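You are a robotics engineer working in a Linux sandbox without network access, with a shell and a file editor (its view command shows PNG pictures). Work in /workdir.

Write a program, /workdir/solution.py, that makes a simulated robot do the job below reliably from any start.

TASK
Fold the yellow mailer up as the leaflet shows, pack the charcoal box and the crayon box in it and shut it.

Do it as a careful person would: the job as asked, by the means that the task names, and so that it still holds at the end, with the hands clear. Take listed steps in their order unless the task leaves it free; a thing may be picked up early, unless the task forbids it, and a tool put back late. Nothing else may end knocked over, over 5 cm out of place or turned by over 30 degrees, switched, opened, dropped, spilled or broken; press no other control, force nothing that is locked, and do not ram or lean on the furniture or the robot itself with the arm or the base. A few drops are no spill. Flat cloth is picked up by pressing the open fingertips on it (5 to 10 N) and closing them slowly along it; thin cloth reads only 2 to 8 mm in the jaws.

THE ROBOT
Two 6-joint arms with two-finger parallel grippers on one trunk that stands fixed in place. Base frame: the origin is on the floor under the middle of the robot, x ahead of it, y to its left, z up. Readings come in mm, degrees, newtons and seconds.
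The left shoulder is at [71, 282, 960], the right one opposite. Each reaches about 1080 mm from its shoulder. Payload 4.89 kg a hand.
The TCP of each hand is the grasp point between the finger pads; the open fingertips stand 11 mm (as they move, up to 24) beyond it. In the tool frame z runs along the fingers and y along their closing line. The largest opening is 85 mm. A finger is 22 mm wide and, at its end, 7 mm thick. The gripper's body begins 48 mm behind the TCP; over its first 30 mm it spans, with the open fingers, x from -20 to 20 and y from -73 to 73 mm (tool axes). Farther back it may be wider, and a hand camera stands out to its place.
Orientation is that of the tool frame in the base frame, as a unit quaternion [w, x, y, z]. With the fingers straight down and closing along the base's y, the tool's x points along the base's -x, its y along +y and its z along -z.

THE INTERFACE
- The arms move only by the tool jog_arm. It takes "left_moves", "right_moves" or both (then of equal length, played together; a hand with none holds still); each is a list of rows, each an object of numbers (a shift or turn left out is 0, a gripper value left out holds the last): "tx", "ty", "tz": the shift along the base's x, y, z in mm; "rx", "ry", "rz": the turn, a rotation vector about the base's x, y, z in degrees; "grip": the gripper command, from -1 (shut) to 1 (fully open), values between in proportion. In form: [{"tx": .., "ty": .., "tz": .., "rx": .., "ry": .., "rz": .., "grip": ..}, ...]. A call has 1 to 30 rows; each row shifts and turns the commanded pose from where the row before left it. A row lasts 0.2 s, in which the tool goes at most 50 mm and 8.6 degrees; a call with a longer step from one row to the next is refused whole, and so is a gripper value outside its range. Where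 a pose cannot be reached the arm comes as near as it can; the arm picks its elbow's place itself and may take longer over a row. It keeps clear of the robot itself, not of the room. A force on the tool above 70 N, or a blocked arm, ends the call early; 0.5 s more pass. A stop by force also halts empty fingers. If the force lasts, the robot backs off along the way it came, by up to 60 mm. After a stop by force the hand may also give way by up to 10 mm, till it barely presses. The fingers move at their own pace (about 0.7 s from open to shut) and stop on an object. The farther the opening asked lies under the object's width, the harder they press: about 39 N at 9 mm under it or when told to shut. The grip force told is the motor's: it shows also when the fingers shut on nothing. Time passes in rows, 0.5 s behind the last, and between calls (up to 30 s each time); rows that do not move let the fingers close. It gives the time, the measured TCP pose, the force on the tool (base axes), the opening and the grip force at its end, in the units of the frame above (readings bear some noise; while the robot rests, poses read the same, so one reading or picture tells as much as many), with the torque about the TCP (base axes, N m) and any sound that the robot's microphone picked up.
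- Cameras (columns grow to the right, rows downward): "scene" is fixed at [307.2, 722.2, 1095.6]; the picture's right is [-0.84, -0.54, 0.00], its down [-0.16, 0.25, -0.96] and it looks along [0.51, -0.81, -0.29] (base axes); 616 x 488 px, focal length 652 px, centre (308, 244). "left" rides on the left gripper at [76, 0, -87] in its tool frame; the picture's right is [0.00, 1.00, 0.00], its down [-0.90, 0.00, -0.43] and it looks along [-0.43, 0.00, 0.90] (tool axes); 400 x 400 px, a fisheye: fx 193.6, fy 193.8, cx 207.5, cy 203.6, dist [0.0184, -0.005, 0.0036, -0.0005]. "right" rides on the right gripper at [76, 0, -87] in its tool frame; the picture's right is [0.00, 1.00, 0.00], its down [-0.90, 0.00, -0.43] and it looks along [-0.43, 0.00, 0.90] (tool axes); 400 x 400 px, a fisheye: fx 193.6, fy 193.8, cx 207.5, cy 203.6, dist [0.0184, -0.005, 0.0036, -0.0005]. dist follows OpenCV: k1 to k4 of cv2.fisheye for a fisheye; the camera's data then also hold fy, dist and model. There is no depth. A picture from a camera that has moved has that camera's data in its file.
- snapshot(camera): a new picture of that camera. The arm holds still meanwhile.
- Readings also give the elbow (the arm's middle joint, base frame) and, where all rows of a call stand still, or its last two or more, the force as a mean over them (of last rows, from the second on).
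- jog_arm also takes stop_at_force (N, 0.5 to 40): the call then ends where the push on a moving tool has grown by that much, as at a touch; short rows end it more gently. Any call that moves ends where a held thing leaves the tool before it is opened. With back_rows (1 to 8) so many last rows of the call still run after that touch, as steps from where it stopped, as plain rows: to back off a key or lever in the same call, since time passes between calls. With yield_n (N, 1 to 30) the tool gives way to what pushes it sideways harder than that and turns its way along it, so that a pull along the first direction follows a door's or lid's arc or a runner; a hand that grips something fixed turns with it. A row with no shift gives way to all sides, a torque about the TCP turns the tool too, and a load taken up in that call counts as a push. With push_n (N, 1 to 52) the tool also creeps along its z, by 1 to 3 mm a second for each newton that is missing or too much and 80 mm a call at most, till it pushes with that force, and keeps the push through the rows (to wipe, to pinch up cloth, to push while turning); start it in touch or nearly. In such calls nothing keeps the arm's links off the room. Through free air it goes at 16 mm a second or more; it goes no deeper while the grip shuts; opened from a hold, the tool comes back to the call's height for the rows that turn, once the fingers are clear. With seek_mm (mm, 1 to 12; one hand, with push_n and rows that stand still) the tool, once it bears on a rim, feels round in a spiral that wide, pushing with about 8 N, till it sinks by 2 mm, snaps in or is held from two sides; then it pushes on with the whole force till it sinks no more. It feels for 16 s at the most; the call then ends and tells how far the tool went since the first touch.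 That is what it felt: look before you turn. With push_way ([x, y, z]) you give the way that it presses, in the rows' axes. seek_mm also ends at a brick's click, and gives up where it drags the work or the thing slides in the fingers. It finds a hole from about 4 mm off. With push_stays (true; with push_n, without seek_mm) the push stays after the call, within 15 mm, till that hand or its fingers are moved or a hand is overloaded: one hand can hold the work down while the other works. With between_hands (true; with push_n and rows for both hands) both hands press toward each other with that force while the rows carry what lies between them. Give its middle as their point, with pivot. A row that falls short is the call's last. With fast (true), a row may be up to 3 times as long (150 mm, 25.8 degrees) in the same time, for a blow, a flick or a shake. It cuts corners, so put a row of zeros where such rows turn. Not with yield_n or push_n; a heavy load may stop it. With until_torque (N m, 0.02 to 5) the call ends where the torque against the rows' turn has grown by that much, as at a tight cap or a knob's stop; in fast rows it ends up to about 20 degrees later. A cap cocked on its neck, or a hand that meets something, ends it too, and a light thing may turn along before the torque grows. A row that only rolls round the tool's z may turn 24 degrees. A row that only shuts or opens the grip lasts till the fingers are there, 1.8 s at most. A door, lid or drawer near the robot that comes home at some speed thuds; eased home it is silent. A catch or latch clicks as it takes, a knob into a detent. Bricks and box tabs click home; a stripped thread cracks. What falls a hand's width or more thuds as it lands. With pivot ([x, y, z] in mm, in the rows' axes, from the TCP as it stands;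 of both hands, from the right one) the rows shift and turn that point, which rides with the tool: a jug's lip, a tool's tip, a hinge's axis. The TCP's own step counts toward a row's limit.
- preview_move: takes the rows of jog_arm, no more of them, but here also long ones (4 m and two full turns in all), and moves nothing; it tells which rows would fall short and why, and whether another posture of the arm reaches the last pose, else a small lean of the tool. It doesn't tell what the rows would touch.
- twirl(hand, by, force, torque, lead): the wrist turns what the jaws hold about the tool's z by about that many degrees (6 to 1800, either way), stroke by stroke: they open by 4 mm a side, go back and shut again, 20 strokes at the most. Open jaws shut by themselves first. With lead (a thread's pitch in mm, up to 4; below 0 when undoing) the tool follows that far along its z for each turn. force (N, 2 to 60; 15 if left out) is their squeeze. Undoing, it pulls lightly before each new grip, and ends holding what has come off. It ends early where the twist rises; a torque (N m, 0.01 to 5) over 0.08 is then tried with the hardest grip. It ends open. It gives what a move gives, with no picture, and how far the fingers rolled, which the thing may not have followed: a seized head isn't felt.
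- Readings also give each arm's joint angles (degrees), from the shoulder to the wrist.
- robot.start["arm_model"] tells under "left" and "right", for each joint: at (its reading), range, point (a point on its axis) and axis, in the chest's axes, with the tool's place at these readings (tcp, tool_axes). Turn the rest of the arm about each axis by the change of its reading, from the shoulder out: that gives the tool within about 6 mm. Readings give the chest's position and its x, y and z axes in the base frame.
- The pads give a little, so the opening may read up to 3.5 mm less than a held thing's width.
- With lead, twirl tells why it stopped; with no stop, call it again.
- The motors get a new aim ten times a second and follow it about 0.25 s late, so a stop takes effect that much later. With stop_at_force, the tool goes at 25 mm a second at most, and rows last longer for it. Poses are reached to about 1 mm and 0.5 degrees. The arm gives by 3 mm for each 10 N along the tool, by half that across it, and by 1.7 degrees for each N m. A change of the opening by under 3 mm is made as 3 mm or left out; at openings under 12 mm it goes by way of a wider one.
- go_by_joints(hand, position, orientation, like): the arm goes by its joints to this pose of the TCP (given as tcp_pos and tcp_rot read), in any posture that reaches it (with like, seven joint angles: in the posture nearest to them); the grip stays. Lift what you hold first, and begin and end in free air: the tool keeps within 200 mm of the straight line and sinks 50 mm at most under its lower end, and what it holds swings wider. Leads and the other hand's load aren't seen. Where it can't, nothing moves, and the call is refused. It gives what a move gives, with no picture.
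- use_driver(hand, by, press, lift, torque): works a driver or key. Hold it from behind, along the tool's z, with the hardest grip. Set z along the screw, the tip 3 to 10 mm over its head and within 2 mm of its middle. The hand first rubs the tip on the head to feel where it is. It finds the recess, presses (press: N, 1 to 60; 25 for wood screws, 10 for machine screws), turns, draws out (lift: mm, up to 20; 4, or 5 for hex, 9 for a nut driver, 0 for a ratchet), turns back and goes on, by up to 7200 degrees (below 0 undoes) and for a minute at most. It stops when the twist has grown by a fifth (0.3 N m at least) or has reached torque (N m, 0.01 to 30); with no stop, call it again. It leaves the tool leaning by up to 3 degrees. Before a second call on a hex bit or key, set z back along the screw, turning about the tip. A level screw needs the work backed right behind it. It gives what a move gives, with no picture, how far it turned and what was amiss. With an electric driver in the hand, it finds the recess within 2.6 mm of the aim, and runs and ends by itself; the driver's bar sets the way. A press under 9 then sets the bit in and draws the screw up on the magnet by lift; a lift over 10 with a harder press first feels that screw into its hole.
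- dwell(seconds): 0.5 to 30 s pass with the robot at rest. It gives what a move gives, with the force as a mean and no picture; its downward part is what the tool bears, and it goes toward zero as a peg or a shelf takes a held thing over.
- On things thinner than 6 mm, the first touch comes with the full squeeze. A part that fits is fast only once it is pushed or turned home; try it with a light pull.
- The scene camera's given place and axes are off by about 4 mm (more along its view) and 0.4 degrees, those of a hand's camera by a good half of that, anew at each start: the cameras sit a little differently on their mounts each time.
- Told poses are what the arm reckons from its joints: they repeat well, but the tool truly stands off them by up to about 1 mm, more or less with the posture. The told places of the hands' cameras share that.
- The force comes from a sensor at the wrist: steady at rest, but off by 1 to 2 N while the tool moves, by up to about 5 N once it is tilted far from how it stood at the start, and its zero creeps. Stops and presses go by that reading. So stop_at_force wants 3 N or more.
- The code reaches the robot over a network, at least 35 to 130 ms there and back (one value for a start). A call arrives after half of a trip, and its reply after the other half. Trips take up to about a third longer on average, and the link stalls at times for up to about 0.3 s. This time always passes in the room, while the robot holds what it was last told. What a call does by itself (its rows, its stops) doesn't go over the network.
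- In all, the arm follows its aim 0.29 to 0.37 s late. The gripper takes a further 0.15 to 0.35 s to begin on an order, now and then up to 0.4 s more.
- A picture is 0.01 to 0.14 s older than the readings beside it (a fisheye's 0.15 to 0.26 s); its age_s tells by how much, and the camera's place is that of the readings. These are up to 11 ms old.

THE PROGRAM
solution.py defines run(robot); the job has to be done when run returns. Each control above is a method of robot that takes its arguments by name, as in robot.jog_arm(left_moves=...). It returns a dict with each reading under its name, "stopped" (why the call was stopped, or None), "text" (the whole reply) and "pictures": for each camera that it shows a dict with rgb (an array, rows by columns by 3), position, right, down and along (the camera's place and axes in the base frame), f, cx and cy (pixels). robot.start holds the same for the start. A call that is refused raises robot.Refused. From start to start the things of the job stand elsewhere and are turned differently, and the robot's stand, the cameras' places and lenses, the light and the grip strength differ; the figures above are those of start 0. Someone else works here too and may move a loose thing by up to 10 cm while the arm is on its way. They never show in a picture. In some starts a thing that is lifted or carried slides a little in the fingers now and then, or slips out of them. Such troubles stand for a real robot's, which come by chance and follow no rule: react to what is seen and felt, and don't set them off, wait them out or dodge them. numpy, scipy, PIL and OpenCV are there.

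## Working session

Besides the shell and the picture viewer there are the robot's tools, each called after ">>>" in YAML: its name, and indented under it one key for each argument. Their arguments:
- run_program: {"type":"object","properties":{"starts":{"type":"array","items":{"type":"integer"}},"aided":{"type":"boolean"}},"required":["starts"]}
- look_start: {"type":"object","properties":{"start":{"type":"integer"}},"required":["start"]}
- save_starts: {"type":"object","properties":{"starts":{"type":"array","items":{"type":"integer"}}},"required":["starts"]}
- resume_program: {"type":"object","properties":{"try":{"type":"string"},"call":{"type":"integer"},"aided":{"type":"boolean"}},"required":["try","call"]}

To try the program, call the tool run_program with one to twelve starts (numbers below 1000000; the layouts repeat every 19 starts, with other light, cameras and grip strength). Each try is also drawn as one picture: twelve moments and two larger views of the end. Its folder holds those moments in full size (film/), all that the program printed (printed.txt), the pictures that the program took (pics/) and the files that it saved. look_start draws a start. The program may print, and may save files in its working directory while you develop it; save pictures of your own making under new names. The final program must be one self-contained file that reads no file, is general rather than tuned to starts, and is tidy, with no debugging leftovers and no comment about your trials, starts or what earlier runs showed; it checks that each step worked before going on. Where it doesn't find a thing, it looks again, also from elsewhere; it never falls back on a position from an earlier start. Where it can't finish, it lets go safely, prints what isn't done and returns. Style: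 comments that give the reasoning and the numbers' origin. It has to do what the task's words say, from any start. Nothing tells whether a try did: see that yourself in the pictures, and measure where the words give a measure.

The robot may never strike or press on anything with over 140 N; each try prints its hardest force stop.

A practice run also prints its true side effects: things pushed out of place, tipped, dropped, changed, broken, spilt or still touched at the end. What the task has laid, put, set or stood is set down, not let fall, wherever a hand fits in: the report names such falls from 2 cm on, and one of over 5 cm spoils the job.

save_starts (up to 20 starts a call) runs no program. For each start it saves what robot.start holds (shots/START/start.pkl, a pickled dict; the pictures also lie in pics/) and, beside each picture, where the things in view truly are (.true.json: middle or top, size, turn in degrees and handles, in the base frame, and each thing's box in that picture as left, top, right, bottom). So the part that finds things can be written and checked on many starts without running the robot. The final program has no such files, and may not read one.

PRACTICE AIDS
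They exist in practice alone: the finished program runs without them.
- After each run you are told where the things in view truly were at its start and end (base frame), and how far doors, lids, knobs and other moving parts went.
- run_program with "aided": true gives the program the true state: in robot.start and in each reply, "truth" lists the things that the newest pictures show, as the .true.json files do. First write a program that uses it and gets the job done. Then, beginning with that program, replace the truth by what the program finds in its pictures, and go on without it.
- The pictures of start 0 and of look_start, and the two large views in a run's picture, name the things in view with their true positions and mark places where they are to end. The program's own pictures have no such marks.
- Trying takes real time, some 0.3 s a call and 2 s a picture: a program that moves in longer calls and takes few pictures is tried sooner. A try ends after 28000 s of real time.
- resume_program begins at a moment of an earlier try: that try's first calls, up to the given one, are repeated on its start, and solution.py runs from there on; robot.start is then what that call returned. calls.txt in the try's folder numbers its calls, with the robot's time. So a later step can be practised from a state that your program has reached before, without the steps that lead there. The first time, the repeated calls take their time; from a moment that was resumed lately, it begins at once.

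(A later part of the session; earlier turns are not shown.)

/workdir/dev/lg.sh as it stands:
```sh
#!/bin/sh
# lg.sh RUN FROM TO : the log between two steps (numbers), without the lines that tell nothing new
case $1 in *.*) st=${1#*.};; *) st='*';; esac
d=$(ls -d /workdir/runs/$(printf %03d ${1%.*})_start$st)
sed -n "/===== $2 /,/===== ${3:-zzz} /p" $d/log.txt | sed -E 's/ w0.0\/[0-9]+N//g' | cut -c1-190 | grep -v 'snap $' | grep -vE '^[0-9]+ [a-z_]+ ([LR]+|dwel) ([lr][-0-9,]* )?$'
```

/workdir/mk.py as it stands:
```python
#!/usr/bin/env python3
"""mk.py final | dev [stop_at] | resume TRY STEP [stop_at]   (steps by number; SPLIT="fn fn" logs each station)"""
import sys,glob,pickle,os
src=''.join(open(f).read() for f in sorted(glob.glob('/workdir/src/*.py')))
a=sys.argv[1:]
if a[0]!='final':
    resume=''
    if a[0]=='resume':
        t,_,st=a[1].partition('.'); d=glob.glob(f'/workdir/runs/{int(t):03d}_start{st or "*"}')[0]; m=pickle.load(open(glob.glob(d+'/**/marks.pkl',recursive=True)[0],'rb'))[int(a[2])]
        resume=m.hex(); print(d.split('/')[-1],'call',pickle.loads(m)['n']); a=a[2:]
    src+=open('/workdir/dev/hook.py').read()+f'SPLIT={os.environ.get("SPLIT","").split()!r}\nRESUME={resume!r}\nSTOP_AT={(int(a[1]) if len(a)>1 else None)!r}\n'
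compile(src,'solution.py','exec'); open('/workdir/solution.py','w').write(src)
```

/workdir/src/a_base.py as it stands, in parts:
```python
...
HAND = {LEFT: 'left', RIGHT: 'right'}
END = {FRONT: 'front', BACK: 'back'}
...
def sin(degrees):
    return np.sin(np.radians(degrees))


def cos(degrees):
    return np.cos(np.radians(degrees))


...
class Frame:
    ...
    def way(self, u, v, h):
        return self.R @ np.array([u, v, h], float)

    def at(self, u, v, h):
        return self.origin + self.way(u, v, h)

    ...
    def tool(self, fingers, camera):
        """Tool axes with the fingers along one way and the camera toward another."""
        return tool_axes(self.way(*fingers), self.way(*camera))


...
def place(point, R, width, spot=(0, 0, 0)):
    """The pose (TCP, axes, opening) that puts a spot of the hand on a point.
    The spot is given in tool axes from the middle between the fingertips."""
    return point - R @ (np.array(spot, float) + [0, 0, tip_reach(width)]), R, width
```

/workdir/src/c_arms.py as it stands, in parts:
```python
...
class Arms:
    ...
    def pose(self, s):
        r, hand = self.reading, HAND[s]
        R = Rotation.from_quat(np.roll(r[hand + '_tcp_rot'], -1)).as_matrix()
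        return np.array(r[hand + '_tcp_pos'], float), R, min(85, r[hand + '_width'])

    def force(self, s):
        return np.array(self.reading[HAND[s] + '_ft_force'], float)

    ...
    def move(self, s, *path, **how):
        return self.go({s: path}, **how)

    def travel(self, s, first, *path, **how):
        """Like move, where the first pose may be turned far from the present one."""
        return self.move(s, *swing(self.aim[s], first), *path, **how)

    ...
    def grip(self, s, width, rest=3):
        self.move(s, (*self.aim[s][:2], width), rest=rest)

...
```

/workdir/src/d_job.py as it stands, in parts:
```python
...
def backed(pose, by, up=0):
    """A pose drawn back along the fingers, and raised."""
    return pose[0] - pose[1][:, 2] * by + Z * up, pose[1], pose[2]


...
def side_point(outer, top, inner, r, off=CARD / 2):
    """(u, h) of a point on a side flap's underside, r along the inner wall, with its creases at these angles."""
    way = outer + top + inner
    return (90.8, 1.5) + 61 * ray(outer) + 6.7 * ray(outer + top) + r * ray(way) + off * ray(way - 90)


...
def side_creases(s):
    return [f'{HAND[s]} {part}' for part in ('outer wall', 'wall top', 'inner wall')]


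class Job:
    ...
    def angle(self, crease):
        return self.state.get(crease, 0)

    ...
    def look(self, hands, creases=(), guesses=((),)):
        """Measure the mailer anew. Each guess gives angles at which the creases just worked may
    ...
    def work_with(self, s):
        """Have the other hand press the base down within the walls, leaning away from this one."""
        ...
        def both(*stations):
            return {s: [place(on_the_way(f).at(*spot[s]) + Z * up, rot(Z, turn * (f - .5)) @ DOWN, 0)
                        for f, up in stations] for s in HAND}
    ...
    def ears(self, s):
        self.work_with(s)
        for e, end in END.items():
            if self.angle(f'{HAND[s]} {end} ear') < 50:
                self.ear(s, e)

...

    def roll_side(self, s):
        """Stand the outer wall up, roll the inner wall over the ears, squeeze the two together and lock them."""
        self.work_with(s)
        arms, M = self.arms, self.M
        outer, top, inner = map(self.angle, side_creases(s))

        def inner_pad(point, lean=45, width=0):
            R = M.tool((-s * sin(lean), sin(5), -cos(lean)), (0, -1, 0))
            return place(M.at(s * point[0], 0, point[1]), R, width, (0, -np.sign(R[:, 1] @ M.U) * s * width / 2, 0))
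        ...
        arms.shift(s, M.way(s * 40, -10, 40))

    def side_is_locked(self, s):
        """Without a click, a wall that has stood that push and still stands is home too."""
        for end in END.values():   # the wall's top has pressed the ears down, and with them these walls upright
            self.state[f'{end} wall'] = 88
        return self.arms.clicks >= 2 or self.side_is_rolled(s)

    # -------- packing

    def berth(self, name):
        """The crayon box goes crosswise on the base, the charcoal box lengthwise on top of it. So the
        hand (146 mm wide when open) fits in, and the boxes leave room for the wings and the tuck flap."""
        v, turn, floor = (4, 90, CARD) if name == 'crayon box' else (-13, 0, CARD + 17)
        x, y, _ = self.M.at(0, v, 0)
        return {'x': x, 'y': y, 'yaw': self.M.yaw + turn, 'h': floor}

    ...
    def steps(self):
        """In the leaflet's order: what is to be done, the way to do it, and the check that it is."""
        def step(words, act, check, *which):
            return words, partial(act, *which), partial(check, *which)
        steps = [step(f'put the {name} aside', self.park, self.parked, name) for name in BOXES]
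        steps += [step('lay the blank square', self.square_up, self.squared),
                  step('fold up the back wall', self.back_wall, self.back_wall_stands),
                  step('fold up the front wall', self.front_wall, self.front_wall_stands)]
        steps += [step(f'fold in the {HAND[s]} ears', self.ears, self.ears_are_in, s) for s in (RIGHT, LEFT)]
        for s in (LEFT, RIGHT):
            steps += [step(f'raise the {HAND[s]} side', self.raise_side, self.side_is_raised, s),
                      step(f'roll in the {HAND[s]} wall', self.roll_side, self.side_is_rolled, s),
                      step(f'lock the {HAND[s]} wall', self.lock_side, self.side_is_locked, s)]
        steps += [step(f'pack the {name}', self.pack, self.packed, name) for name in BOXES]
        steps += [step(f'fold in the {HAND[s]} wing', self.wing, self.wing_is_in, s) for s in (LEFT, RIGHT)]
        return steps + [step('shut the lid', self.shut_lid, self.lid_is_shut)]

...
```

>>> run_program:
  starts: [2,3,4,5,6,8]
  aided: true

```text
start 2: the program ran to its end; ended at 898 s after 380 calls; force stops 0; side effects: none; picture: runs/039_start2/film.png
truly, at the start (base frame, mm): yellow mailer middle [717.0, -40.0, 741.0], turned -128.0 degrees; charcoal box middle [861.0, 270.0, 748.0], turned -97.0 degrees; yellow mailer inside top [720.0, -42.0, 743.0], turned -128.0 degrees; crayon box middle [693.0, -296.0, 748.0], turned -172.0 degrees; yellow mailer right inner wall middle [600.0, -188.0, 741.0], turned to 0.0 degrees (shut 90.0, open 0.0); yellow mailer right lid wing middle [786.0, -224.0, 741.0], turned to 0.0 degrees (shut 90.0, open 0.0); yellow mailer left front ear middle [720.0, 99.0, 741.0], turned to -0.0 degrees (shut 90.0, open 0.0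); yellow mailer right back ear middle [714.0, -179.0, 741.0], turned to 0.0 degrees (shut 90.0, open 0.0); yellow mailer right wall top middle [621.0, -162.0, 741.0], turned to 0.0 degrees (shut 90.0, open 0.0); yellow mailer front wall middle [651.0, 12.0, 741.0], turned to 0.0 degrees (shut 90.0, open 0.0); yellow mailer right outer wall middle [642.0, -136.0, 741.0], turned to -0.0 degrees (shut 90.0, open 0.0); yellow mailer left outer wall middle [792.0, 56.0, 741.0], turned to -0.0 degrees (shut 90.0, open 0.0); yellow mailer left wall top middle [813.0, 82.0, 741.0], turned to 0.0 degrees (shut 90.0, open 0.0); yellow mailer left inner wall middle [834.0, 108.0, 741.0], turned to 0.0 degrees (shut 90.0, open 0.0); yellow mailer right front ear middle [583.0, -76.0, 741.0], turned to -0.0 degrees (shut 90.0, open 0.0); yellow mailer lid middle [849.0, -144.0, 741.0], turned to -0.0 degrees (shut 90.0, open 0.0)
truly, at the end (base frame, mm): yellow mailer right wall top middle [659.0, -90.0, 803.0], turned to 80.5 degrees (shut 90.0, open 0.0); yellow mailer left wall top middle [663.0, 86.0, 803.0], turned to 79.0 degrees (shut 90.0, open 0.0); yellow mailer right outer wall middle [659.0, -93.0, 772.0], turned to 89.6 degrees (shut 90.0, open 0.0); yellow mailer left outer wall middle [663.0, 89.0, 772.0], turned to 89.6 degrees (shut 90.0, open 0.0); yellow mailer right inner wall middle [659.0, -86.0, 774.0], turned to 98.7 degrees (shut 90.0, open 0.0); yellow mailer left inner wall middle [663.0, 82.0, 774.0], turned to 100.2 degrees (shut 90.0, open 0.0); yellow mailer right lid wing middle [660.0, -79.0, 778.0], turned to 96.9 degrees (shut 90.0, open 0.0); yellow mailer lid middle [661.0, -2.0, 800.0], turned to 91.3 degrees (shut 90.0, open 0.0); yellow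 mailer front wall middle [606.0, -1.0, 772.0], turned to 89.2 degrees (shut 90.0, open 0.0)
truly, parts that move: yellow mailer right inner wall turns from 90 (shut) to 0 (open) degrees: 0 at the start, 0 to 110.1 on the way, 98.7 at the end; yellow mailer right lid wing turns from 90 (shut) to 0 (open) degrees: 0 at the start, -19 to 167.2 on the way, 96.9 at the end; yellow mailer left front ear turns from 90 (shut) to 0 (open) degrees: -0 at the start, -9.5 to 155 on the way, 89.5 at the end; yellow mailer right back ear turns from 90 (shut) to 0 (open) degrees: 0 at the start, -10.5 to 152.4 on the way, 89.5 at the end; yellow mailer right wall top turns from 90 (shut) to 0 (open) degrees: 0 at the start, -1 to 99.1 on the way, 80.5 at the end; yellow mailer front wall turns from 90 (shut) to 0 (open) degrees: 0 at the start, 0 to 139.5 on the way, 89.2 at the end; yellow mailer right outer wall turns from 90 (shut) to 0 (open) degrees: -0 at the start, -0 to 90.4 on the way, 89.6 at the end; yellow mailer left outer wall turns from 90 (shut) to 0 (open) degrees: -0 at the start, -0 to 92 on the way, 89.6 at the end
The mailer is folded, packed and shut.
calls 380 real 1247s step 17 again {}

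start 3: the program ran to its end; ended at 871 s after 364 calls; force stops 0; side effects: none; picture: runs/039_start3/film.png
truly, at the start (base frame, mm): yellow mailer middle [711.0, 14.0, 741.0], turned -26.0 degrees; charcoal box middle [639.0, 381.0, 748.0], turned -98.0 degrees; yellow mailer inside top [712.0, 17.0, 743.0], turned -26.0 degrees; crayon box middle [620.0, -418.0, 748.0], turned 72.0 degrees; yellow mailer left lid wing middle [691.0, 209.0, 741.0], turned to 0.0 degrees (shut 90.0, open 0.0); yellow mailer tuck flap middle [817.0, 236.0, 741.0], turned to -0.0 degrees (shut 90.0, open 0.0); yellow mailer lid middle [783.0, 165.0, 741.0], turned to -0.0 degrees (shut 90.0, open 0.0); yellow mailer left back ear middle [646.0, 137.0, 741.0], turned to 0.0 degrees (shut 90.0, open 0.0); yellow mailer right front ear middle [775.0, -109.0, 741.0], turned to -0.0 degrees (shut 90.0, open 0.0); yellow mailer front wall middle [674.0, -62.0, 741.0], turned to 0.0 degrees (shut 90.0, open 0.0); yellow mailer back wall middle [747.0, 90.0, 741.0], turned to -0.0 degrees (shut 90.0, open 0.0); yellow mailer left front ear middle [574.0, -13.0, 741.0], turned to -0.0 degrees (shut 90.0, open 0.0); yellow mailer right lid wing middle [875.0, 121.0, 741.0], turned to 0.0 degrees (shut 90.0, open 0.0); yellow mailer right outer wall middle [820.0, -39.0, 741.0], turned to -0.0 degrees (shut 90.0, open 0.0); yellow mailer left wall top middle [571.0, 81.0, 741.0], turned to -0.0 degrees (shut 90.0, open 0.0); yellow mailer left outer wall middle [601.0, 66.0, 741.0], turned to -0.0 degrees (shut 90.0, open 0.0)
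truly, at the end (base frame, mm): yellow mailer right wall top middle [659.0, -87.0, 803.0], turned to 80.2 degrees (shut 90.0, open 0.0); yellow mailer left wall top middle [654.0, 88.0, 803.0], turned to 83.6 degrees (shut 90.0, open 0.0); yellow mailer right outer wall middle [659.0, -90.0, 772.0], turned to 89.6 degrees (shut 90.0, open 0.0); yellow mailer right inner wall middle [659.0, -83.0, 774.0], turned to 99.0 degrees (shut 90.0, open 0.0); yellow mailer left outer wall middle [654.0, 92.0, 772.0], turned to 89.6 degrees (shut 90.0, open 0.0); yellow mailer left inner wall middle [654.0, 85.0, 773.0], turned to 95.6 degrees (shut 90.0, open 0.0); yellow mailer left lid wing middle [655.0, 77.0, 778.0], turned to 97.3 degrees (shut 90.0, open 0.0); yellow mailer lid middle [657.0, 1.0, 800.0], turned to 91.3 degrees (shut 90.0, open 0.0); yellow mailer front wall middle [602.0, -1.0, 772.0], turned to 89.2 degrees (shut 90.0, open 0.0); leaflet middle [1063.0, -42.0, 873.0], turned -93.0 degrees
truly, parts that move: yellow mailer left lid wing turns from 90 (shut) to 0 (open) degrees: 0 at the start, 0 to 167.5 on the way, 97.3 at the end; yellow mailer tuck flap turns from 90 (shut) to 0 (open) degrees: -0 at the start, -0.1 to 112.4 on the way, 88.2 at the end; yellow mailer lid turns from 90 (shut) to 0 (open) degrees: -0 at the start, -20.5 to 91.3 on the way, 91.3 at the end; yellow mailer left back ear turns from 90 (shut) to 0 (open) degrees: 0 at the start, -0.9 to 152.6 on the way, 89.5 at the end; yellow mailer right front ear turns from 90 (shut) to 0 (open) degrees: -0 at the start, -9.7 to 150.9 on the way, 89.5 at the end; yellow mailer front wall turns from 90 (shut) to 0 (open) degrees: 0 at the start, 0 to 139.6 on the way, 89.2 at the end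; yellow mailer back wall turns from 90 (shut) to 0 (open) degrees: -0 at the start, -0 to 140.9 on the way, 91.1 at the end; yellow mailer left front ear turns from 90 (shut) to 0 (open) degrees: -0 at the start, -9.7 to 153.7 on the way, 89.5 at the end
The mailer is folded, packed and shut.
calls 364 real 1245s step 17 again {}

start 4: the program ran to its end; ended at 812 s after 367 calls; force stops 0; side effects: none; picture: runs/039_start4/film.png
truly, at the start (base frame, mm): yellow mailer middle [650.0, -6.0, 741.0], turned -79.0 degrees; charcoal box middle [714.0, 335.0, 748.0], turned -7.0 degrees; yellow mailer inside top [654.0, -5.0, 743.0], turned -79.0 degrees; crayon box middle [582.0, -315.0, 748.0], turned -47.0 degrees; yellow mailer right front ear middle [590.0, -131.0, 741.0], turned to -0.0 degrees (shut 90.0, open 0.0); yellow mailer right wall top middle [681.0, -158.0, 741.0], turned to 0.0 degrees (shut 90.0, open 0.0); yellow mailer right outer wall middle [674.0, -125.0, 741.0], turned to -0.0 degrees (shut 90.0, open 0.0); yellow mailer right inner wall middle [687.0, -191.0, 741.0], turned to 0.0 degrees (shut 90.0, open 0.0); yellow mailer front wall middle [568.0, -22.0, 741.0], turned to 0.0 degrees (shut 90.0, open 0.0); yellow mailer left inner wall middle [613.0, 179.0, 741.0], turned to 0.0 degrees (shut 90.0, open 0.0); yellow mailer left wall top middle [620.0, 147.0, 741.0], turned to 0.0 degrees (shut 90.0, open 0.0); yellow mailer left outer wall middle [627.0, 114.0, 741.0], turned to -0.0 degrees (shut 90.0, open 0.0); yellow mailer left front ear middle [547.0, 87.0, 741.0], turned to -0.0 degrees (shut 90.0, open 0.0); yellow mailer right back ear middle [753.0, -98.0, 741.0], turned to 0.0 degrees (shut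 90.0, open 0.0); yellow mailer left back ear middle [710.0, 120.0, 741.0], turned to 0.0 degrees (shut 90.0, open 0.0); yellow mailer back wall middle [733.0, 11.0, 741.0], turned to -0.0 degrees (shut 90.0, open 0.0)
truly, at the end (base frame, mm): yellow mailer right wall top middle [656.0, -91.0, 804.0], turned to 72.2 degrees (shut 90.0, open 0.0); yellow mailer left wall top middle [647.0, 85.0, 803.0], turned to 84.7 degrees (shut 90.0, open 0.0); yellow mailer right outer wall middle [656.0, -94.0, 772.0], turned to 89.4 degrees (shut 90.0, open 0.0); yellow mailer left outer wall middle [647.0, 88.0, 772.0], turned to 89.6 degrees (shut 90.0, open 0.0); yellow mailer right inner wall middle [655.0, -84.0, 775.0], turned to 101.2 degrees (shut 90.0, open 0.0); yellow mailer left inner wall middle [647.0, 81.0, 773.0], turned to 94.6 degrees (shut 90.0, open 0.0); yellow mailer left lid wing middle [648.0, 74.0, 778.0], turned to 97.5 degrees (shut 90.0, open 0.0); yellow mailer lid middle [652.0, -3.0, 800.0], turned to 91.2 degrees (shut 90.0, open 0.0); yellow mailer tuck flap middle [600.0, -5.0, 771.0], turned to 88.3 degrees (shut 90.0, open 0.0); yellow mailer front wall middle [596.0, -5.0, 772.0], turned to 88.1 degrees (shut 90.0, open 0.0)
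truly, parts that move: yellow mailer right front ear turns from 90 (shut) to 0 (open) degrees: -0 at the start, -10 to 150.5 on the way, 89.4 at the end; yellow mailer right wall top turns from 90 (shut) to 0 (open) degrees: 0 at the start, -1.1 to 99.2 on the way, 72.2 at the end; yellow mailer right outer wall turns from 90 (shut) to 0 (open) degrees: -0 at the start, -0 to 90.4 on the way, 89.4 at the end; yellow mailer right inner wall turns from 90 (shut) to 0 (open) degrees: 0 at the start, 0 to 109.1 on the way, 101.2 at the end; yellow mailer front wall turns from 90 (shut) to 0 (open) degrees: 0 at the start, 0 to 139.7 on the way, 88.1 at the end; yellow mailer left inner wall turns from 90 (shut) to 0 (open) degrees: 0 at the start, 0 to 110.3 on the way, 94.6 at the end; yellow mailer left wall top turns from 90 (shut) to 0 (open) degrees: 0 at the start, -0.1 to 87 on the way, 84.7 at the end; yellow mailer left outer wall turns from 90 (shut) to 0 (open) degrees: -0 at the start, -0 to 91.9 on the way, 89.6 at the end
While trying to put the crayon box aside: stopped in row 9 (right hand): the held thing left the tool; the commanded pose is now the measured one
The mailer is folded, packed and shut.
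calls 367 real 1149s step 17 again {}

start 5: the program ran to its end; ended at 849 s after 383 calls; force stops 0; side effects: none; picture: runs/039_start5/film.png
truly, at the start (base frame, mm): yellow mailer middle [698.0, 84.0, 741.0], turned 121.0 degrees; charcoal box middle [834.0, 260.0, 748.0], turned -156.0 degrees; yellow mailer inside top [694.0, 82.0, 743.0], turned 121.0 degrees; crayon box middle [720.0, -353.0, 748.0], turned 138.0 degrees; yellow mailer right inner wall middle [599.0, 245.0, 741.0], turned to 0.0 degrees (shut 90.0, open 0.0); yellow mailer right wall top middle [617.0, 216.0, 741.0], turned to 0.0 degrees (shut 90.0, open 0.0); yellow mailer right outer wall middle [634.0, 187.0, 741.0], turned to -0.0 degrees (shut 90.0, open 0.0); yellow mailer right front ear middle [711.0, 222.0, 741.0], turned to -0.0 degrees (shut 90.0, open 0.0); yellow mailer left lid wing middle [608.0, -91.0, 741.0], turned to 0.0 degrees (shut 90.0, open 0.0); yellow mailer tuck flap middle [487.0, -45.0, 741.0], turned to -0.0 degrees (shut 90.0, open 0.0); yellow mailer right back ear middle [569.0, 135.0, 741.0], turned to 0.0 degrees (shut 90.0, open 0.0); yellow mailer lid middle [555.0, -4.0, 741.0], turned to -0.0 degrees (shut 90.0, open 0.0); yellow mailer left back ear middle [685.0, -55.0, 741.0], turned to 0.0 degrees (shut 90.0, open 0.0); yellow mailer front wall middle [769.0, 128.0, 741.0], turned to 0.0 degrees (shut 90.0, open 0.0); yellow mailer right lid wing middle [501.0, 83.0, 741.0], turned to 0.0 degrees (shut 90.0, open 0.0); yellow mailer back wall middle [625.0, 39.0, 741.0], turned to -0.0 degrees (shut 90.0, open 0.0)
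truly, at the end (base frame, mm): yellow mailer right wall top middle [658.0, -89.0, 803.0], turned to 81.1 degrees (shut 90.0, open 0.0); yellow mailer left wall top middle [658.0, 87.0, 803.0], turned to 80.5 degrees (shut 90.0, open 0.0); yellow mailer right outer wall middle [658.0, -92.0, 772.0], turned to 89.6 degrees (shut 90.0, open 0.0); yellow mailer right inner wall middle [658.0, -85.0, 774.0], turned to 98.2 degrees (shut 90.0, open 0.0); yellow mailer left outer wall middle [658.0, 90.0, 772.0], turned to 89.6 degrees (shut 90.0, open 0.0); yellow mailer right lid wing middle [659.0, -78.0, 778.0], turned to 95.7 degrees (shut 90.0, open 0.0); yellow mailer left inner wall middle [658.0, 83.0, 774.0], turned to 98.7 degrees (shut 90.0, open 0.0); yellow mailer left lid wing middle [659.0, 76.0, 778.0], turned to 95.5 degrees (shut 90.0, open 0.0); yellow mailer lid middle [658.0, -1.0, 800.0], turned to 91.3 degrees (shut 90.0, open 0.0); yellow mailer front wall middle [604.0, -1.0, 772.0], turned to 89.2 degrees (shut 90.0, open 0.0)
truly, parts that move: yellow mailer right inner wall turns from 90 (shut) to 0 (open) degrees: 0 at the start, 0 to 110.2 on the way, 98.2 at the end; yellow mailer right wall top turns from 90 (shut) to 0 (open) degrees: 0 at the start, -1 to 99.3 on the way, 81.1 at the end; yellow mailer right outer wall turns from 90 (shut) to 0 (open) degrees: -0 at the start, -0 to 90.4 on the way, 89.6 at the end; yellow mailer right front ear turns from 90 (shut) to 0 (open) degrees: -0 at the start, -10.3 to 150.9 on the way, 89.5 at the end; yellow mailer left lid wing turns from 90 (shut) to 0 (open) degrees: 0 at the start, 0 to 167.7 on the way, 95.5 at the end; yellow mailer tuck flap turns from 90 (shut) to 0 (open) degrees: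 -0 at the start, -0 to 116 on the way, 88.3 at the end; yellow mailer right back ear turns from 90 (shut) to 0 (open) degrees: 0 at the start, -10.4 to 152.2 on the way, 89.5 at the end; yellow mailer lid turns from 90 (shut) to 0 (open) degrees: -0 at the start, -20.5 to 91.3 on the way, 91.3 at the end
The mailer is folded, packed and shut.
calls 383 real 1235s step 17 again {}

start 6: the program ran to its end; ended at 691 s after 325 calls; force stops 0; side effects: none; picture: runs/039_start6/film.png
truly, at the start (base frame, mm): yellow mailer middle [707.0, 52.0, 741.0], turned -61.0 degrees; charcoal box middle [688.0, 355.0, 748.0], turned -108.0 degrees; yellow mailer inside top [710.0, 54.0, 743.0], turned -61.0 degrees; crayon box middle [789.0, -286.0, 748.0], turned 171.0 degrees; yellow mailer right front ear middle [689.0, -86.0, 741.0], turned to -0.0 degrees (shut 90.0, open 0.0); yellow mailer front wall middle [633.0, 11.0, 741.0], turned to 0.0 degrees (shut 90.0, open 0.0); yellow mailer right outer wall middle [766.0, -54.0, 741.0], turned to -0.0 degrees (shut 90.0, open 0.0); yellow mailer right wall top middle [783.0, -83.0, 741.0], turned to 0.0 degrees (shut 90.0, open 0.0); yellow mailer right inner wall middle [799.0, -112.0, 741.0], turned to 0.0 degrees (shut 90.0, open 0.0); yellow mailer left front ear middle [580.0, 108.0, 741.0], turned to -0.0 degrees (shut 90.0, open 0.0); yellow mailer left inner wall middle [614.0, 216.0, 741.0], turned to 0.0 degrees (shut 90.0, open 0.0); yellow mailer right back ear middle [834.0, -4.0, 741.0], turned to 0.0 degrees (shut 90.0, open 0.0); yellow mailer left wall top middle [630.0, 187.0, 741.0], turned to 0.0 degrees (shut 90.0, open 0.0); yellow mailer left outer wall middle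 [647.0, 158.0, 741.0], turned to -0.0 degrees (shut 90.0, open 0.0); yellow mailer back wall middle [780.0, 94.0, 741.0], turned to -0.0 degrees (shut 90.0, open 0.0); yellow mailer left back ear middle [724.0, 190.0, 741.0], turned to 0.0 degrees (shut 90.0, open 0.0)
truly, at the end (base frame, mm): yellow mailer middle [653.0, 1.0, 741.0], turned -88.0 degrees; charcoal box middle [688.0, 380.0, 748.0], turned 180.0 degrees; yellow mailer inside top [657.0, 2.0, 743.0], turned -88.0 degrees; crayon box middle [686.0, -381.0, 748.0], turned 180.0 degrees; yellow mailer left inner wall middle [650.0, 100.0, 803.0], turned to 63.9 degrees (shut 90.0, open 0.0); yellow mailer left lid wing middle [721.0, 105.0, 854.0], turned to 0.1 degrees (shut 90.0, open 0.0); yellow mailer left wall top middle [649.0, 129.0, 793.0], turned to 51.4 degrees (shut 90.0, open 0.0); yellow mailer left front ear middle [616.0, 89.0, 773.0], turned to 87.0 degrees (shut 90.0, open 0.0); yellow mailer left outer wall middle [650.0, 111.0, 766.0], turned to 51.4 degrees (shut 90.0, open 0.0); yellow mailer left back ear middle [685.0, 91.0, 774.0], turned to 87.0 degrees (shut 90.0, open 0.0); yellow mailer lid middle [724.0, 4.0, 854.0], turned to -0.2 degrees (shut 90.0, open 0.0); yellow mailer tuck flap middle [736.0, 4.0, 932.0], turned to 0.1 degrees (shut 90.0, open 0.0); yellow mailer front wall middle [595.0, 0.0, 771.0], turned to 82.6 degrees (shut 90.0, open 0.0); yellow mailer back wall middle [712.0, 3.0, 772.0], turned to 81.4 degrees (shut 90.0, open 0.0); yellow mailer right inner wall middle [656.0, -99.0, 805.0], turned to 65.1 degrees (shut 90.0, open 0.0); yellow mailer right lid wing middle [726.0, -98.0, 854.0], turned to 3.3 degrees (shut 90.0, open 0.0)
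truly, parts that move: yellow mailer right front ear turns from 90 (shut) to 0 (open) degrees: -0 at the start, -10.4 to 149.8 on the way, 86.2 at the end; yellow mailer front wall turns from 90 (shut) to 0 (open) degrees: 0 at the start, 0 to 139.9 on the way, 82.6 at the end; yellow mailer right outer wall turns from 90 (shut) to 0 (open) degrees: -0 at the start, -0 to 92.2 on the way, 50.7 at the end; yellow mailer right wall top turns from 90 (shut) to 0 (open) degrees: 0 at the start, -1 to 86.8 on the way, 45.2 at the end; yellow mailer right inner wall turns from 90 (shut) to 0 (open) degrees: 0 at the start, 0 to 109.1 on the way, 65.1 at the end; yellow mailer left front ear turns from 90 (shut) to 0 (open) degrees: -0 at the start, -10.4 to 155.9 on the way, 87 at the end; yellow mailer left inner wall turns from 90 (shut) to 0 (open) degrees: 0 at the start, 0 to 107.2 on the way, 63.9 at the end; yellow mailer right back ear turns from 90 (shut) to 0 (open) degrees: 0 at the start, -11 to 152 on the way, 88.1 at the end
Stopped, as could not lock the right wall. Not done: lock the right wall, pack the crayon box, pack the charcoal box, fold in the left wing, fold in the right wing, shut the lid
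calls 325 real 961s step 12 again {12: 4}

start 8: the program ran to its end; ended at 876 s after 377 calls; force stops 0; side effects: none; picture: runs/039_start8/film.png
truly, at the start (base frame, mm): yellow mailer middle [677.0, 42.0, 741.0], turned -151.0 degrees; charcoal box middle [763.0, 326.0, 748.0], turned 3.0 degrees; yellow mailer inside top [679.0, 38.0, 743.0], turned -151.0 degrees; crayon box middle [736.0, -369.0, 748.0], turned -155.0 degrees; yellow mailer left front ear middle [735.0, 168.0, 741.0], turned to -0.0 degrees (shut 90.0, open 0.0); yellow mailer right lid wing middle [668.0, -154.0, 741.0], turned to 0.0 degrees (shut 90.0, open 0.0); yellow mailer front wall middle [637.0, 116.0, 741.0], turned to 0.0 degrees (shut 90.0, open 0.0); yellow mailer right back ear middle [619.0, -85.0, 741.0], turned to 0.0 degrees (shut 90.0, open 0.0); yellow mailer left wall top middle [814.0, 116.0, 741.0], turned to 0.0 degrees (shut 90.0, open 0.0); yellow mailer left outer wall middle [784.0, 100.0, 741.0], turned to -0.0 degrees (shut 90.0, open 0.0); yellow mailer left inner wall middle [843.0, 132.0, 741.0], turned to 0.0 degrees (shut 90.0, open 0.0); yellow mailer lid middle [757.0, -106.0, 741.0], turned to -0.0 degrees (shut 90.0, open 0.0); yellow mailer tuck flap middle [795.0, -175.0, 741.0], turned to -0.0 degrees (shut 90.0, open 0.0); yellow mailer right wall top middle [541.0, -33.0, 741.0], turned to -0.0 degrees (shut 90.0, open 0.0); yellow mailer right inner wall middle [511.0, -48.0, 741.0], turned to -0.0 degrees (shut 90.0, open 0.0); yellow mailer back wall middle [717.0, -33.0, 741.0], turned to -0.0 degrees (shut 90.0, open 0.0)
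truly, at the end (base frame, mm): yellow mailer right wall top middle [659.0, -89.0, 803.0], turned to 81.2 degrees (shut 90.0, open 0.0); yellow mailer left wall top middle [658.0, 86.0, 803.0], turned to 84.2 degrees (shut 90.0, open 0.0); yellow mailer right outer wall middle [659.0, -92.0, 772.0], turned to 89.6 degrees (shut 90.0, open 0.0); yellow mailer left outer wall middle [658.0, 90.0, 772.0], turned to 89.6 degrees (shut 90.0, open 0.0); yellow mailer right inner wall middle [659.0, -85.0, 774.0], turned to 98.0 degrees (shut 90.0, open 0.0); yellow mailer left inner wall middle [658.0, 82.0, 773.0], turned to 95.1 degrees (shut 90.0, open 0.0); yellow mailer right lid wing middle [660.0, -78.0, 778.0], turned to 98.8 degrees (shut 90.0, open 0.0); yellow mailer left lid wing middle [659.0, 76.0, 778.0], turned to 96.3 degrees (shut 90.0, open 0.0); yellow mailer lid middle [659.0, -1.0, 800.0], turned to 91.4 degrees (shut 90.0, open 0.0); yellow mailer front wall middle [604.0, -2.0, 772.0], turned to 89.3 degrees (shut 90.0, open 0.0); leaflet middle [1044.0, 136.0, 873.0], turned -93.0 degrees
truly, parts that move: yellow mailer left front ear turns from 90 (shut) to 0 (open) degrees: -0 at the start, -13.6 to 154 on the way, 89.5 at the end; yellow mailer right lid wing turns from 90 (shut) to 0 (open) degrees: 0 at the start, -18.9 to 170.3 on the way, 98.8 at the end; yellow mailer front wall turns from 90 (shut) to 0 (open) degrees: 0 at the start, 0 to 141.4 on the way, 89.3 at the end; yellow mailer right back ear turns from 90 (shut) to 0 (open) degrees: 0 at the start, -10.5 to 153.7 on the way, 89.5 at the end; yellow mailer left wall top turns from 90 (shut) to 0 (open) degrees: 0 at the start, -0.9 to 85.6 on the way, 84.2 at the end; yellow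 mailer left outer wall turns from 90 (shut) to 0 (open) degrees: -0 at the start, -0 to 91.1 on the way, 89.6 at the end; yellow mailer left inner wall turns from 90 (shut) to 0 (open) degrees: 0 at the start, 0 to 111 on the way, 95.1 at the end; yellow mailer lid turns from 90 (shut) to 0 (open) degrees: -0 at the start, -20 to 91.4 on the way, 91.4 at the end
The mailer is folded, packed and shut.
calls 377 real 1247s step 17 again {4: 2}
```

```bash
cd /workdir; dev/lg.sh 39.6 8 11 | sed -E 's/ (ch|cr)=[-0-9,t]+//g' | grep -v lift_edge | cut -c1-140 | head -60
```

```text
===== 8 roll in the left wall 167
168 roll_side L r1,-4,25 Lo=28
169 roll_side L r2,-3,25 Li=21 Lo=72 Lt=5
170 roll_side L r2,-4,25 F=82 Lbe=97 Lfe=99 Li=25 Lo=91 Lt=9
171 roll_side L w20.4/2N l1,1,7 r2,-4,25 Lbe=102 Lfe=104 Li=36 Lo=92 Lt=15
172 roll_side L w24.4/2N l2,-1,6 r2,-3,25 Lbe=99 Lfe=101 Li=37 Lt=39
173 roll_side L w25.2/3N l2,1,8 r1,-3,25 Lbe=91 Lfe=91 Li=36 Lo=90 Lt=64
174 roll_side L w20.8/6N l1,-1,3 r1,-3,25 B=82 Lbe=89 Lfe=90 Li=44 Lo=88 Lt=82 STOP stopped in row 3 (left hand): the held thing left the to
175 roll_side L w20.0/5N l0,0,10 r2,-3,24 B=83 F=83 Lfe=89 Li=45 Lt=86
176 roll_side L w32.0/3N l-3,1,5 r2,-3,25 B=84 F=84 Lbe=92 Lfe=92 Li=66 Lo=90 Lt=88 Ltab=57,6.7
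177 roll_side L r2,-3,25 Lbe=93 Lfe=93 Li=67 Lo=91 Lt=89 Ltab=59,5.0 STOP stopped in row 12 (left hand): the held thing left the tool; the c
178 roll_side L w27.6/2N l-2,0,12 r2,-2,24 Lbe=94 Lfe=94 Ltab=59,5.2
179 roll_side L w23.7/2N l1,2,10 r2,-2,24 Li=72 Ltab=63,3.3
180 roll_side L w21.6/6N l1,1,5 r2,-3,25 Lbe=91 Lfe=92 Li=76 Lo=90 Lt=87 Ltab=66,2.9
181 roll_side L w20.4/11N l4,0,3 r1,-2,25 B=83 F=83 Lbe=89 Lfe=90 Li=80 Lo=89 Lt=86 Ltab=69,2.9
182 roll_side L w14.4/6N l4,0,3 r2,-3,25 B=82 Lfe=89 Li=100 Lt=73 Ltab=77,2.6
183 roll_side L w13.3/10N l5,-1,3 r2,-2,25 Li=104 Lo=90 Lt=71 Ltab=79,2.6
184 roll_side L w13.3/10N l2,-1,11 r2,-2,24 
185 roll_side L w13.3/9N l3,-1,12 r2,-2,24 Lt=70
186 roll_side L w12.3/8N l3,0,14 r1,-2,24 Lbe=90 Li=106 Ltab=80,2.5
187 roll_side L w12.3/7N l2,0,22 r1,-2,24 
188 roll_side L w12.3/8N l2,-2,31 r1,-1,24 Ltab=81,2.5
189 roll_side L w12.3/8N l1,-2,39 r1,-1,24 Lbe=89
190 roll_side L w12.3/8N l1,-1,46 r1,-3,25 
191 roll_side L w12.0/8N l2,0,3 r0,-2,24 Lbe=90 Lfe=90 Li=107
192 roll_side L l1,-2,4 r0,-2,24 @=654,0,-88 Lfe=89
193 roll_side L r0,-1,25 Lbe=89
   FIT mailer 0.83 653.9,-0.0,271.8 err -0.1,-0.0,-0.2 Lfe=80(-10) Lo=95(+5) Lt=82(+12) Li=97(-10)
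===== 9 lock the left wall 197
199 lock_side L l0,-1,6 r0,-1,24 
200 lock_side L l0,-2,12 r0,0,24 
201 lock_side L l0,-4,19 r0,0,24 
202 lock_side L l-2,-3,25 r0,0,24 Lbe=90 Lfe=90
203 lock_side L l-2,-7,32 r2,1,25 
204 lock_side L l-2,-5,36 r2,1,25 Lbe=91 Ltab=81,2.4
205 lock_side L l-1,-8,42 r2,1,25 Lt=69
206 lock_side L l-2,-9,48 r2,2,24 Lbe=90 Lt=70 Ltab=81,2.5
207 lock_side L r2,-1,26 Lbe=89 Lfe=89
   FIT mailer 0.83 653.7,-0.1,271.6 err -0.3,-0.1,-0.4 Lfe=79(-10) Lo=95(+6) Lt=82(+12) Li=97(-10)
===== 10 raise the right side 212
213 withdraw R @=653,0,-88
   FIT mailer 0.88 654.0,0.4,271.4 err 1.0,0.4,-0.6 Lfe=79(-10) Lt=82(+12) Li=97(-10)
229 raise_side R l-1,-6,24 Li=106 Ltab=80,2.6 Ri=26 Ro=60 Rt=7
230 raise_side R l0,-5,24 Ri=17 Rt=1
233 view_from R l0,-5,24 Ltab=80,2.5
   FIT mailer 0.90 654.9,2.5,271.1 err 1.9,2.5,-0.9 Lfe=79(-10) Lt=82(+12) Li=97(-9) Ro=27(-33) Rt=2(+1) Ri=14(-3)
===== 11 roll in the right wall 234
```

```bash
cd /workdir && dev/lg.sh 39.4 11 13 | sed -E 's/ (ch|cr)=[-0-9,t]+//g' | cut -c1-140 | tail -n +8; for s in 2 3 4 5 6 8; do echo $s $(grep -E 'HEARD' runs/039_start$s/log.txt | awk '{print $1,$2,$(NF-1),$NF";"}'); done
```

```text
214 roll_side R w34.0/3N l-3,-4,26 r4,-1,4 Ri=51 Rtab=53,6.9
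215 roll_side R w27.9/4N l-4,-3,25 r8,0,10 @=651,-3,-87 Ri=57 Rtab=58,4.3
216 roll_side R w25.2/6N l-3,-4,26 r5,0,8 Ri=60 Rtab=62,3.0
217 roll_side R w23.5/13N l-3,-4,26 r2,1,5 Ri=68 Rt=92 Rtab=64,3.0
218 roll_side R w20.8/18N l-4,-4,25 Ri=78 Rt=86 Rtab=67,2.9
219 roll_side R w15.1/14N l-3,-4,25 r1,1,4 Ri=99 Rt=73 Rtab=76,2.6
220 roll_side R w12.4/11N l-4,-4,25 r2,1,4 Ri=106 Rt=69 Rtab=80,2.5
221 roll_side R w12.4/11N l-3,-3,25 r2,0,12 Ri=107
222 roll_side R w10.7/8N l-3,-4,25 r4,-1,8 Ri=109 Rtab=82,2.4
223 roll_side R w10.7/6N l-3,-3,25 r4,-1,12 Rtab=83,2.4
224 roll_side R w10.7/7N l-3,-3,25 r5,-1,21 
225 roll_side R w10.7/7N l-3,-2,24 r6,-1,29 
226 roll_side R w10.7/7N l-3,-3,24 r6,-1,36 Rt=70
227 roll_side R w10.7/7N l-3,-2,24 r6,-1,44 
228 roll_side R w10.7/6N l-3,-2,24 r6,0,53 
229 roll_side R w10.7/7N l-3,-4,25 r3,-3,3 Rt=69
   FIT mailer 0.92 651.6,-1.2,272.7 err 0.6,1.8,-0.3 Rfe=82(-7) Ro=90(+0) Rt=82(+12) Ri=97(-12)
===== 12 lock the right wall 235
237 lock_side R l-3,-3,25 r1,-2,6 Rt=70
238 lock_side R l-3,-3,25 r1,-3,12 
239 lock_side R l-3,-3,24 r2,-3,18 
240 lock_side R l-3,-2,24 r2,-7,25 
241 lock_side R l-3,-2,24 r3,-6,31 
242 lock_side R l-3,-1,24 r4,-7,38 
243 lock_side R l-3,-2,25 r5,-8,44 
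244 lock_side R l-3,-2,25 r5,-12,50 
   FIT mailer 0.89 652.1,-1.5,272.8 err 1.1,1.5,-0.2 Rfe=82(-7) Ro=91(+1) Rt=82(+12) Ri=97(-12)
===== 13 pack the crayon box 250
2 188 roll_side click, click; 244 roll_side click, click;
3 195 roll_side click, click; 241 roll_side click, click;
4 177 roll_side click, click;
5 213 roll_side click, click; 260 roll_side click, click;
6
8 209 roll_side click, click; 254 roll_side click, click;
```

```bash
cd /workdir && python3 - <<'E'
p='src/d_job.py'; s=open(p).read()
a=s.index('    def roll_side(self, s):'); b=s.index('    # -------- packing')
s=s[:a]+'''    def curl_in(self, s):
        """Stand the outer wall up and swing the inner wall down over the ears. The jaws end astride both."""
        arms, M = self.arms, self.M
        outer, top, inner = map(self.angle, side_creases(s))

        def inner_pad(point, lean=45, width=0):
            R = M.tool((-s * sin(lean), sin(5), -cos(lean)), (0, -1, 0))
            return place(M.at(s * point[0], 0, point[1]), R, width, (0, -np.sign(R[:, 1] @ M.U) * s * width / 2, 0))

        def astride(top, inner, r, lean=45):           # the other pad's tip lies on the outer wall
            point = side_point(89.5, top, inner, r)
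            return inner_pad(point, lean, (92.8 - point[0]) / cos(lean))
        if top + inner < 65:
            arms.travel(s, inner_pad((245, 90)), inner_pad((235, 14)))
            arms.move(s, inner_pad((200, 15)), *(inner_pad(side_point(a, 12, 4, r, 7))
                                                 for a, r in ((30, 28), (52, 22), (74, 16))), speed=9)
            # Of the two creases at the wall's top, the one that gives first grows softer and takes the whole
            # bend. That should be the outer one, so the pad pushes close to them.
            for station in ((22, 10, 13), (45, 12, 10), (70, 14, 9), (95, 18, 9, 43)):
                arms.move(s, astride(*station), speed=5, turn=4)
            arms.move(s, astride(120, 22, 9, 38), speed=5, turn=4, rest=8)
        else:                      # once curled, the flap fits between the open jaws
            behind = partial(scoop_pose, M.at(s * 90.8, 0, 0), s * M.U, -M.V, 44)
            arms.travel(s, backed(behind(outer - 15), 60, 60), backed(behind(outer - 15), 30))
            arms.move(s, *map(behind, np.linspace(outer - 15, 89, 6)), speed=8)
            arms.move(s, astride(60, 60, 22, 35), speed=6, turn=4, rest=4)
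        arms.move(s, astride(100, 46, 22, 25), astride(97, 54, 38, 12), astride(92, 62, 52, 0), speed=6, turn=4, rest=2)

    def roll_side(self, s):
        """Roll a side wall in, squeeze its three layers (9.6 mm) together and drive its two tabs home."""
        self.work_with(s)
        arms, M = self.arms, self.M

        def clamp(width, h, v=22):     # tilted along the wall, so that at h = 23 the palm meets the wall's top
            return place(M.at(s * (92.3 - max(width, 9.6) / 2), v, h), M.tool((0, 1, -1), (0, -1, 0)), width)
        if self.angle(side_creases(s)[0]) > 80:        # it stands already, on its tabs
            arms.travel(s, clamp(27, 130, 0), clamp(27, 85, 0))
        else:
            arms.clicks = 0
            self.curl_in(s)
        arms.move(s, clamp(27, 24), speed=6, turn=4, rest=1)
        # The tabs drag on the base, so the hand eases up while it squeezes them over their slots. Then it
        # loosens its grip, so that the inner wall can slide, and presses: about 2 N for each mm, 30 N as a rule.
        for width, h in ((23, 25), (19, 26.5), (15, 28), (10, 29), (5, 29), (0, 29),
                         (8, 28), (8, 21), (8, 17), (8, 13), (8, 9), (3, 9), (3, 5), (3, 1)):
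            arms.move(s, clamp(width, h), rest=3)
            if arms.clicks >= 2 or arms.force(s)[2] > 45:
                break
        arms.move(s, (*arms.pose(s)[:2], width), speed=8)
        arms.grip(s, 30, rest=4)
        p, R, _ = clamp(30, 85, 0)
        arms.move(s, (p, R, 30), (p + M.way(s * 45, -10, 30), R, 30))

    def side_is_rolled(self, s):
        """Each tab clicks as it locks. A wall whose tabs have missed their slots may stand on them for
        a while, or springs out to about 50 degrees."""
        locked, home = self.arms.clicks >= 2, (89.6, 82, 97)
        if locked:                 # the wall's top has pressed the ears down, and with them these walls upright
            self.state.update({f'{end} wall': 88 for end in END.values()})
        stands = self.look([s], side_creases(s), (home, (50, 40, 72), (45, 5, 25)))[0] > 80
        if stands:
            self.state.update(zip(side_creases(s), home))
        return stands and locked

'''+s[b:]
s=s.replace("""                      step(f'roll in the {HAND[s]} wall', self.roll_side, self.side_is_rolled, s),
                      step(f'lock the {HAND[s]} wall', self.lock_side, self.side_is_locked, s)]""","""                      step(f'roll in the {HAND[s]} wall', self.roll_side, self.side_is_rolled, s)]""")
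open(p,'w').write(s)
E
dev/lg.sh 39.8 4 5 | cut -c1-150 | sed -E 's/ (ch|cr)=[-0-9,t]+//g'; dev/lg.sh 39.4 0 1 | cut -c1-150; ./mk.py resume 39.6 8 11
```

```text
===== 4 fold up the front wall 106
110 lift_edge R l-1,-6,31 r-1,-1,6 
111 lift_edge R l-1,-6,31 r0,-8,3 
112 lift_edge R l-4,0,29 r3,-10,-1 @=651,-2,-89 B=80 F=13
113 lift_edge R l-3,-1,29 F=2
   FIT mailer 0.96 650.8,-1.3,270.4 err -0.2,0.7,-0.6 F=-0(-2)
--- AGAIN fold up the front wall
125 lift_edge R l-3,-1,29 r1,-1,5 
126 lift_edge R w85.8/2N l-2,-1,29 r0,-8,5 
127 lift_edge R w85.8/2N l-2,1,29 r2,-13,0 @=652,-2,-89 F=14
128 lift_edge R l-3,2,28 r3,-10,6 F=51
129 lift_edge R l-2,1,29 F=22
131 front_wall R w41.6/2N l-2,2,29 r0,-9,8 F=140 Lfe=-10 Rfe=-10
132 front_wall dwel l-2,2,29 r0,-7,7 F=141 Lfe=-14 Rfe=-14
133 front_wall R l-2,1,29 F=83 Lfe=-1 Rfe=-1
   FIT mailer 0.94 653.7,-1.2,270.7 err 1.7,0.8,-0.3 F=82(-2)
===== 5 fold in the right ears 138
===== 0 put the crayon box aside 4
   FIT crayon 0.75 584.6,-314.9,133.0 err 2.6,0.1,-0.0
10 pick R w48.1/17N cr=583,-314,749,-47
11 pick R w48.1/18N cr=583,-314,758,-47
12 put_aside R cr=684,-378,748,-2 STOP stopped in row 9 (right hand): the held thing left the tool; the commanded pose is now the
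--- SETBACK stopped in row 9 (right hand): the held thing left the tool; the commanded pose is now the measured one
13 withdraw R lid=0
   FIT crayon 0.93 684.4,-377.3,-1.6 err 0.4,0.7,0.4
===== 1 put the charcoal box aside 14
039_start6 call 167
```

>>> resume_program:
  try: "039_start6"
  call: 167
  aided: true

```text
start 6: the program ran to its end; ended at 597 s after 92 calls; force stops 0; side effects: kit box is still touched; kit box lid is still touched; picture: runs/040_start6/film.png
truly, at the start (base frame, mm): yellow mailer middle [707.0, 52.0, 741.0], turned -61.0 degrees; charcoal box middle [688.0, 355.0, 748.0], turned -108.0 degrees; yellow mailer inside top [710.0, 54.0, 743.0], turned -61.0 degrees; crayon box middle [789.0, -286.0, 748.0], turned 171.0 degrees; yellow mailer right front ear middle [689.0, -86.0, 741.0], turned to -0.0 degrees (shut 90.0, open 0.0); yellow mailer front wall middle [633.0, 11.0, 741.0], turned to 0.0 degrees (shut 90.0, open 0.0); yellow mailer right outer wall middle [766.0, -54.0, 741.0], turned to -0.0 degrees (shut 90.0, open 0.0); yellow mailer right wall top middle [783.0, -83.0, 741.0], turned to 0.0 degrees (shut 90.0, open 0.0); yellow mailer right inner wall middle [799.0, -112.0, 741.0], turned to 0.0 degrees (shut 90.0, open 0.0); yellow mailer left front ear middle [580.0, 108.0, 741.0], turned to -0.0 degrees (shut 90.0, open 0.0); yellow mailer left inner wall middle [614.0, 216.0, 741.0], turned to 0.0 degrees (shut 90.0, open 0.0); yellow mailer right back ear middle [834.0, -4.0, 741.0], turned to 0.0 degrees (shut 90.0, open 0.0); yellow mailer left wall top middle [630.0, 187.0, 741.0], turned to 0.0 degrees (shut 90.0, open 0.0); yellow mailer left outer wall middle [647.0, 158.0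, 741.0], turned to -0.0 degrees (shut 90.0, open 0.0); yellow mailer back wall middle [780.0, 94.0, 741.0], turned to -0.0 degrees (shut 90.0, open 0.0); yellow mailer left back ear middle [724.0, 190.0, 741.0], turned to 0.0 degrees (shut 90.0, open 0.0)
truly, at the end (base frame, mm): yellow mailer middle [655.0, 0.0, 741.0], turned -88.0 degrees; charcoal box middle [688.0, 380.0, 748.0], turned 180.0 degrees; yellow mailer inside top [659.0, 0.0, 743.0], turned -88.0 degrees; crayon box middle [686.0, -381.0, 748.0], turned 180.0 degrees; yellow mailer front wall middle [600.0, -2.0, 772.0], turned to 89.4 degrees (shut 90.0, open 0.0); yellow mailer left inner wall middle [652.0, 84.0, 773.0], turned to 97.1 degrees (shut 90.0, open 0.0); yellow mailer back wall middle [709.0, 1.0, 772.0], turned to 89.3 degrees (shut 90.0, open 0.0); yellow mailer left outer wall middle [652.0, 91.0, 772.0], turned to 89.6 degrees (shut 90.0, open 0.0); yellow mailer left wall top middle [652.0, 88.0, 803.0], turned to 82.2 degrees (shut 90.0, open 0.0); yellow mailer lid middle [710.0, 1.0, 855.0], turned to -0.5 degrees (shut 90.0, open 0.0); yellow mailer right lid wing middle [712.0, -101.0, 855.0], turned to 3.3 degrees (shut 90.0, open 0.0); yellow mailer right inner wall middle [657.0, -84.0, 774.0], turned to 99.2 degrees (shut 90.0, open 0.0); yellow mailer right front ear middle [626.0, -89.0, 771.0], turned to 89.5 degrees (shut 90.0, open 0.0); yellow mailer right outer wall middle [657.0, -91.0, 772.0], turned to 89.6 degrees (shut 90.0, open 0.0); yellow mailer right wall top middle [657.0, -88.0, 803.0], turned to 80.1 degrees (shut 90.0, open 0.0); yellow mailer left lid wing middle [708.0, 103.0, 855.0], turned to 0.1 degrees (shut 90.0, open 0.0)
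truly, parts that move: yellow mailer right front ear turns from 90 (shut) to 0 (open) degrees: -0 at the start, -10.4 to 149.8 on the way, 89.5 at the end; yellow mailer front wall turns from 90 (shut) to 0 (open) degrees: 0 at the start, 0 to 139.9 on the way, 89.4 at the end; yellow mailer right outer wall turns from 90 (shut) to 0 (open) degrees: -0 at the start, -0 to 90.4 on the way, 89.6 at the end; yellow mailer right wall top turns from 90 (shut) to 0 (open) degrees: 0 at the start, -1 to 98.9 on the way, 80.1 at the end; yellow mailer right inner wall turns from 90 (shut) to 0 (open) degrees: 0 at the start, 0 to 108.6 on the way, 99.2 at the end; yellow mailer left front ear turns from 90 (shut) to 0 (open) degrees: -0 at the start, -10.4 to 155.9 on the way, 89.5 at the end; yellow mailer left inner wall turns from 90 (shut) to 0 (open) degrees: 0 at the start, 0 to 110.6 on the way, 97.1 at the end; yellow mailer right back ear turns from 90 (shut) to 0 (open) degrees: 0 at the start, -11 to 152 on the way, 89.5 at the end
calls 259 real 238s step 11 again {10: 2}
```

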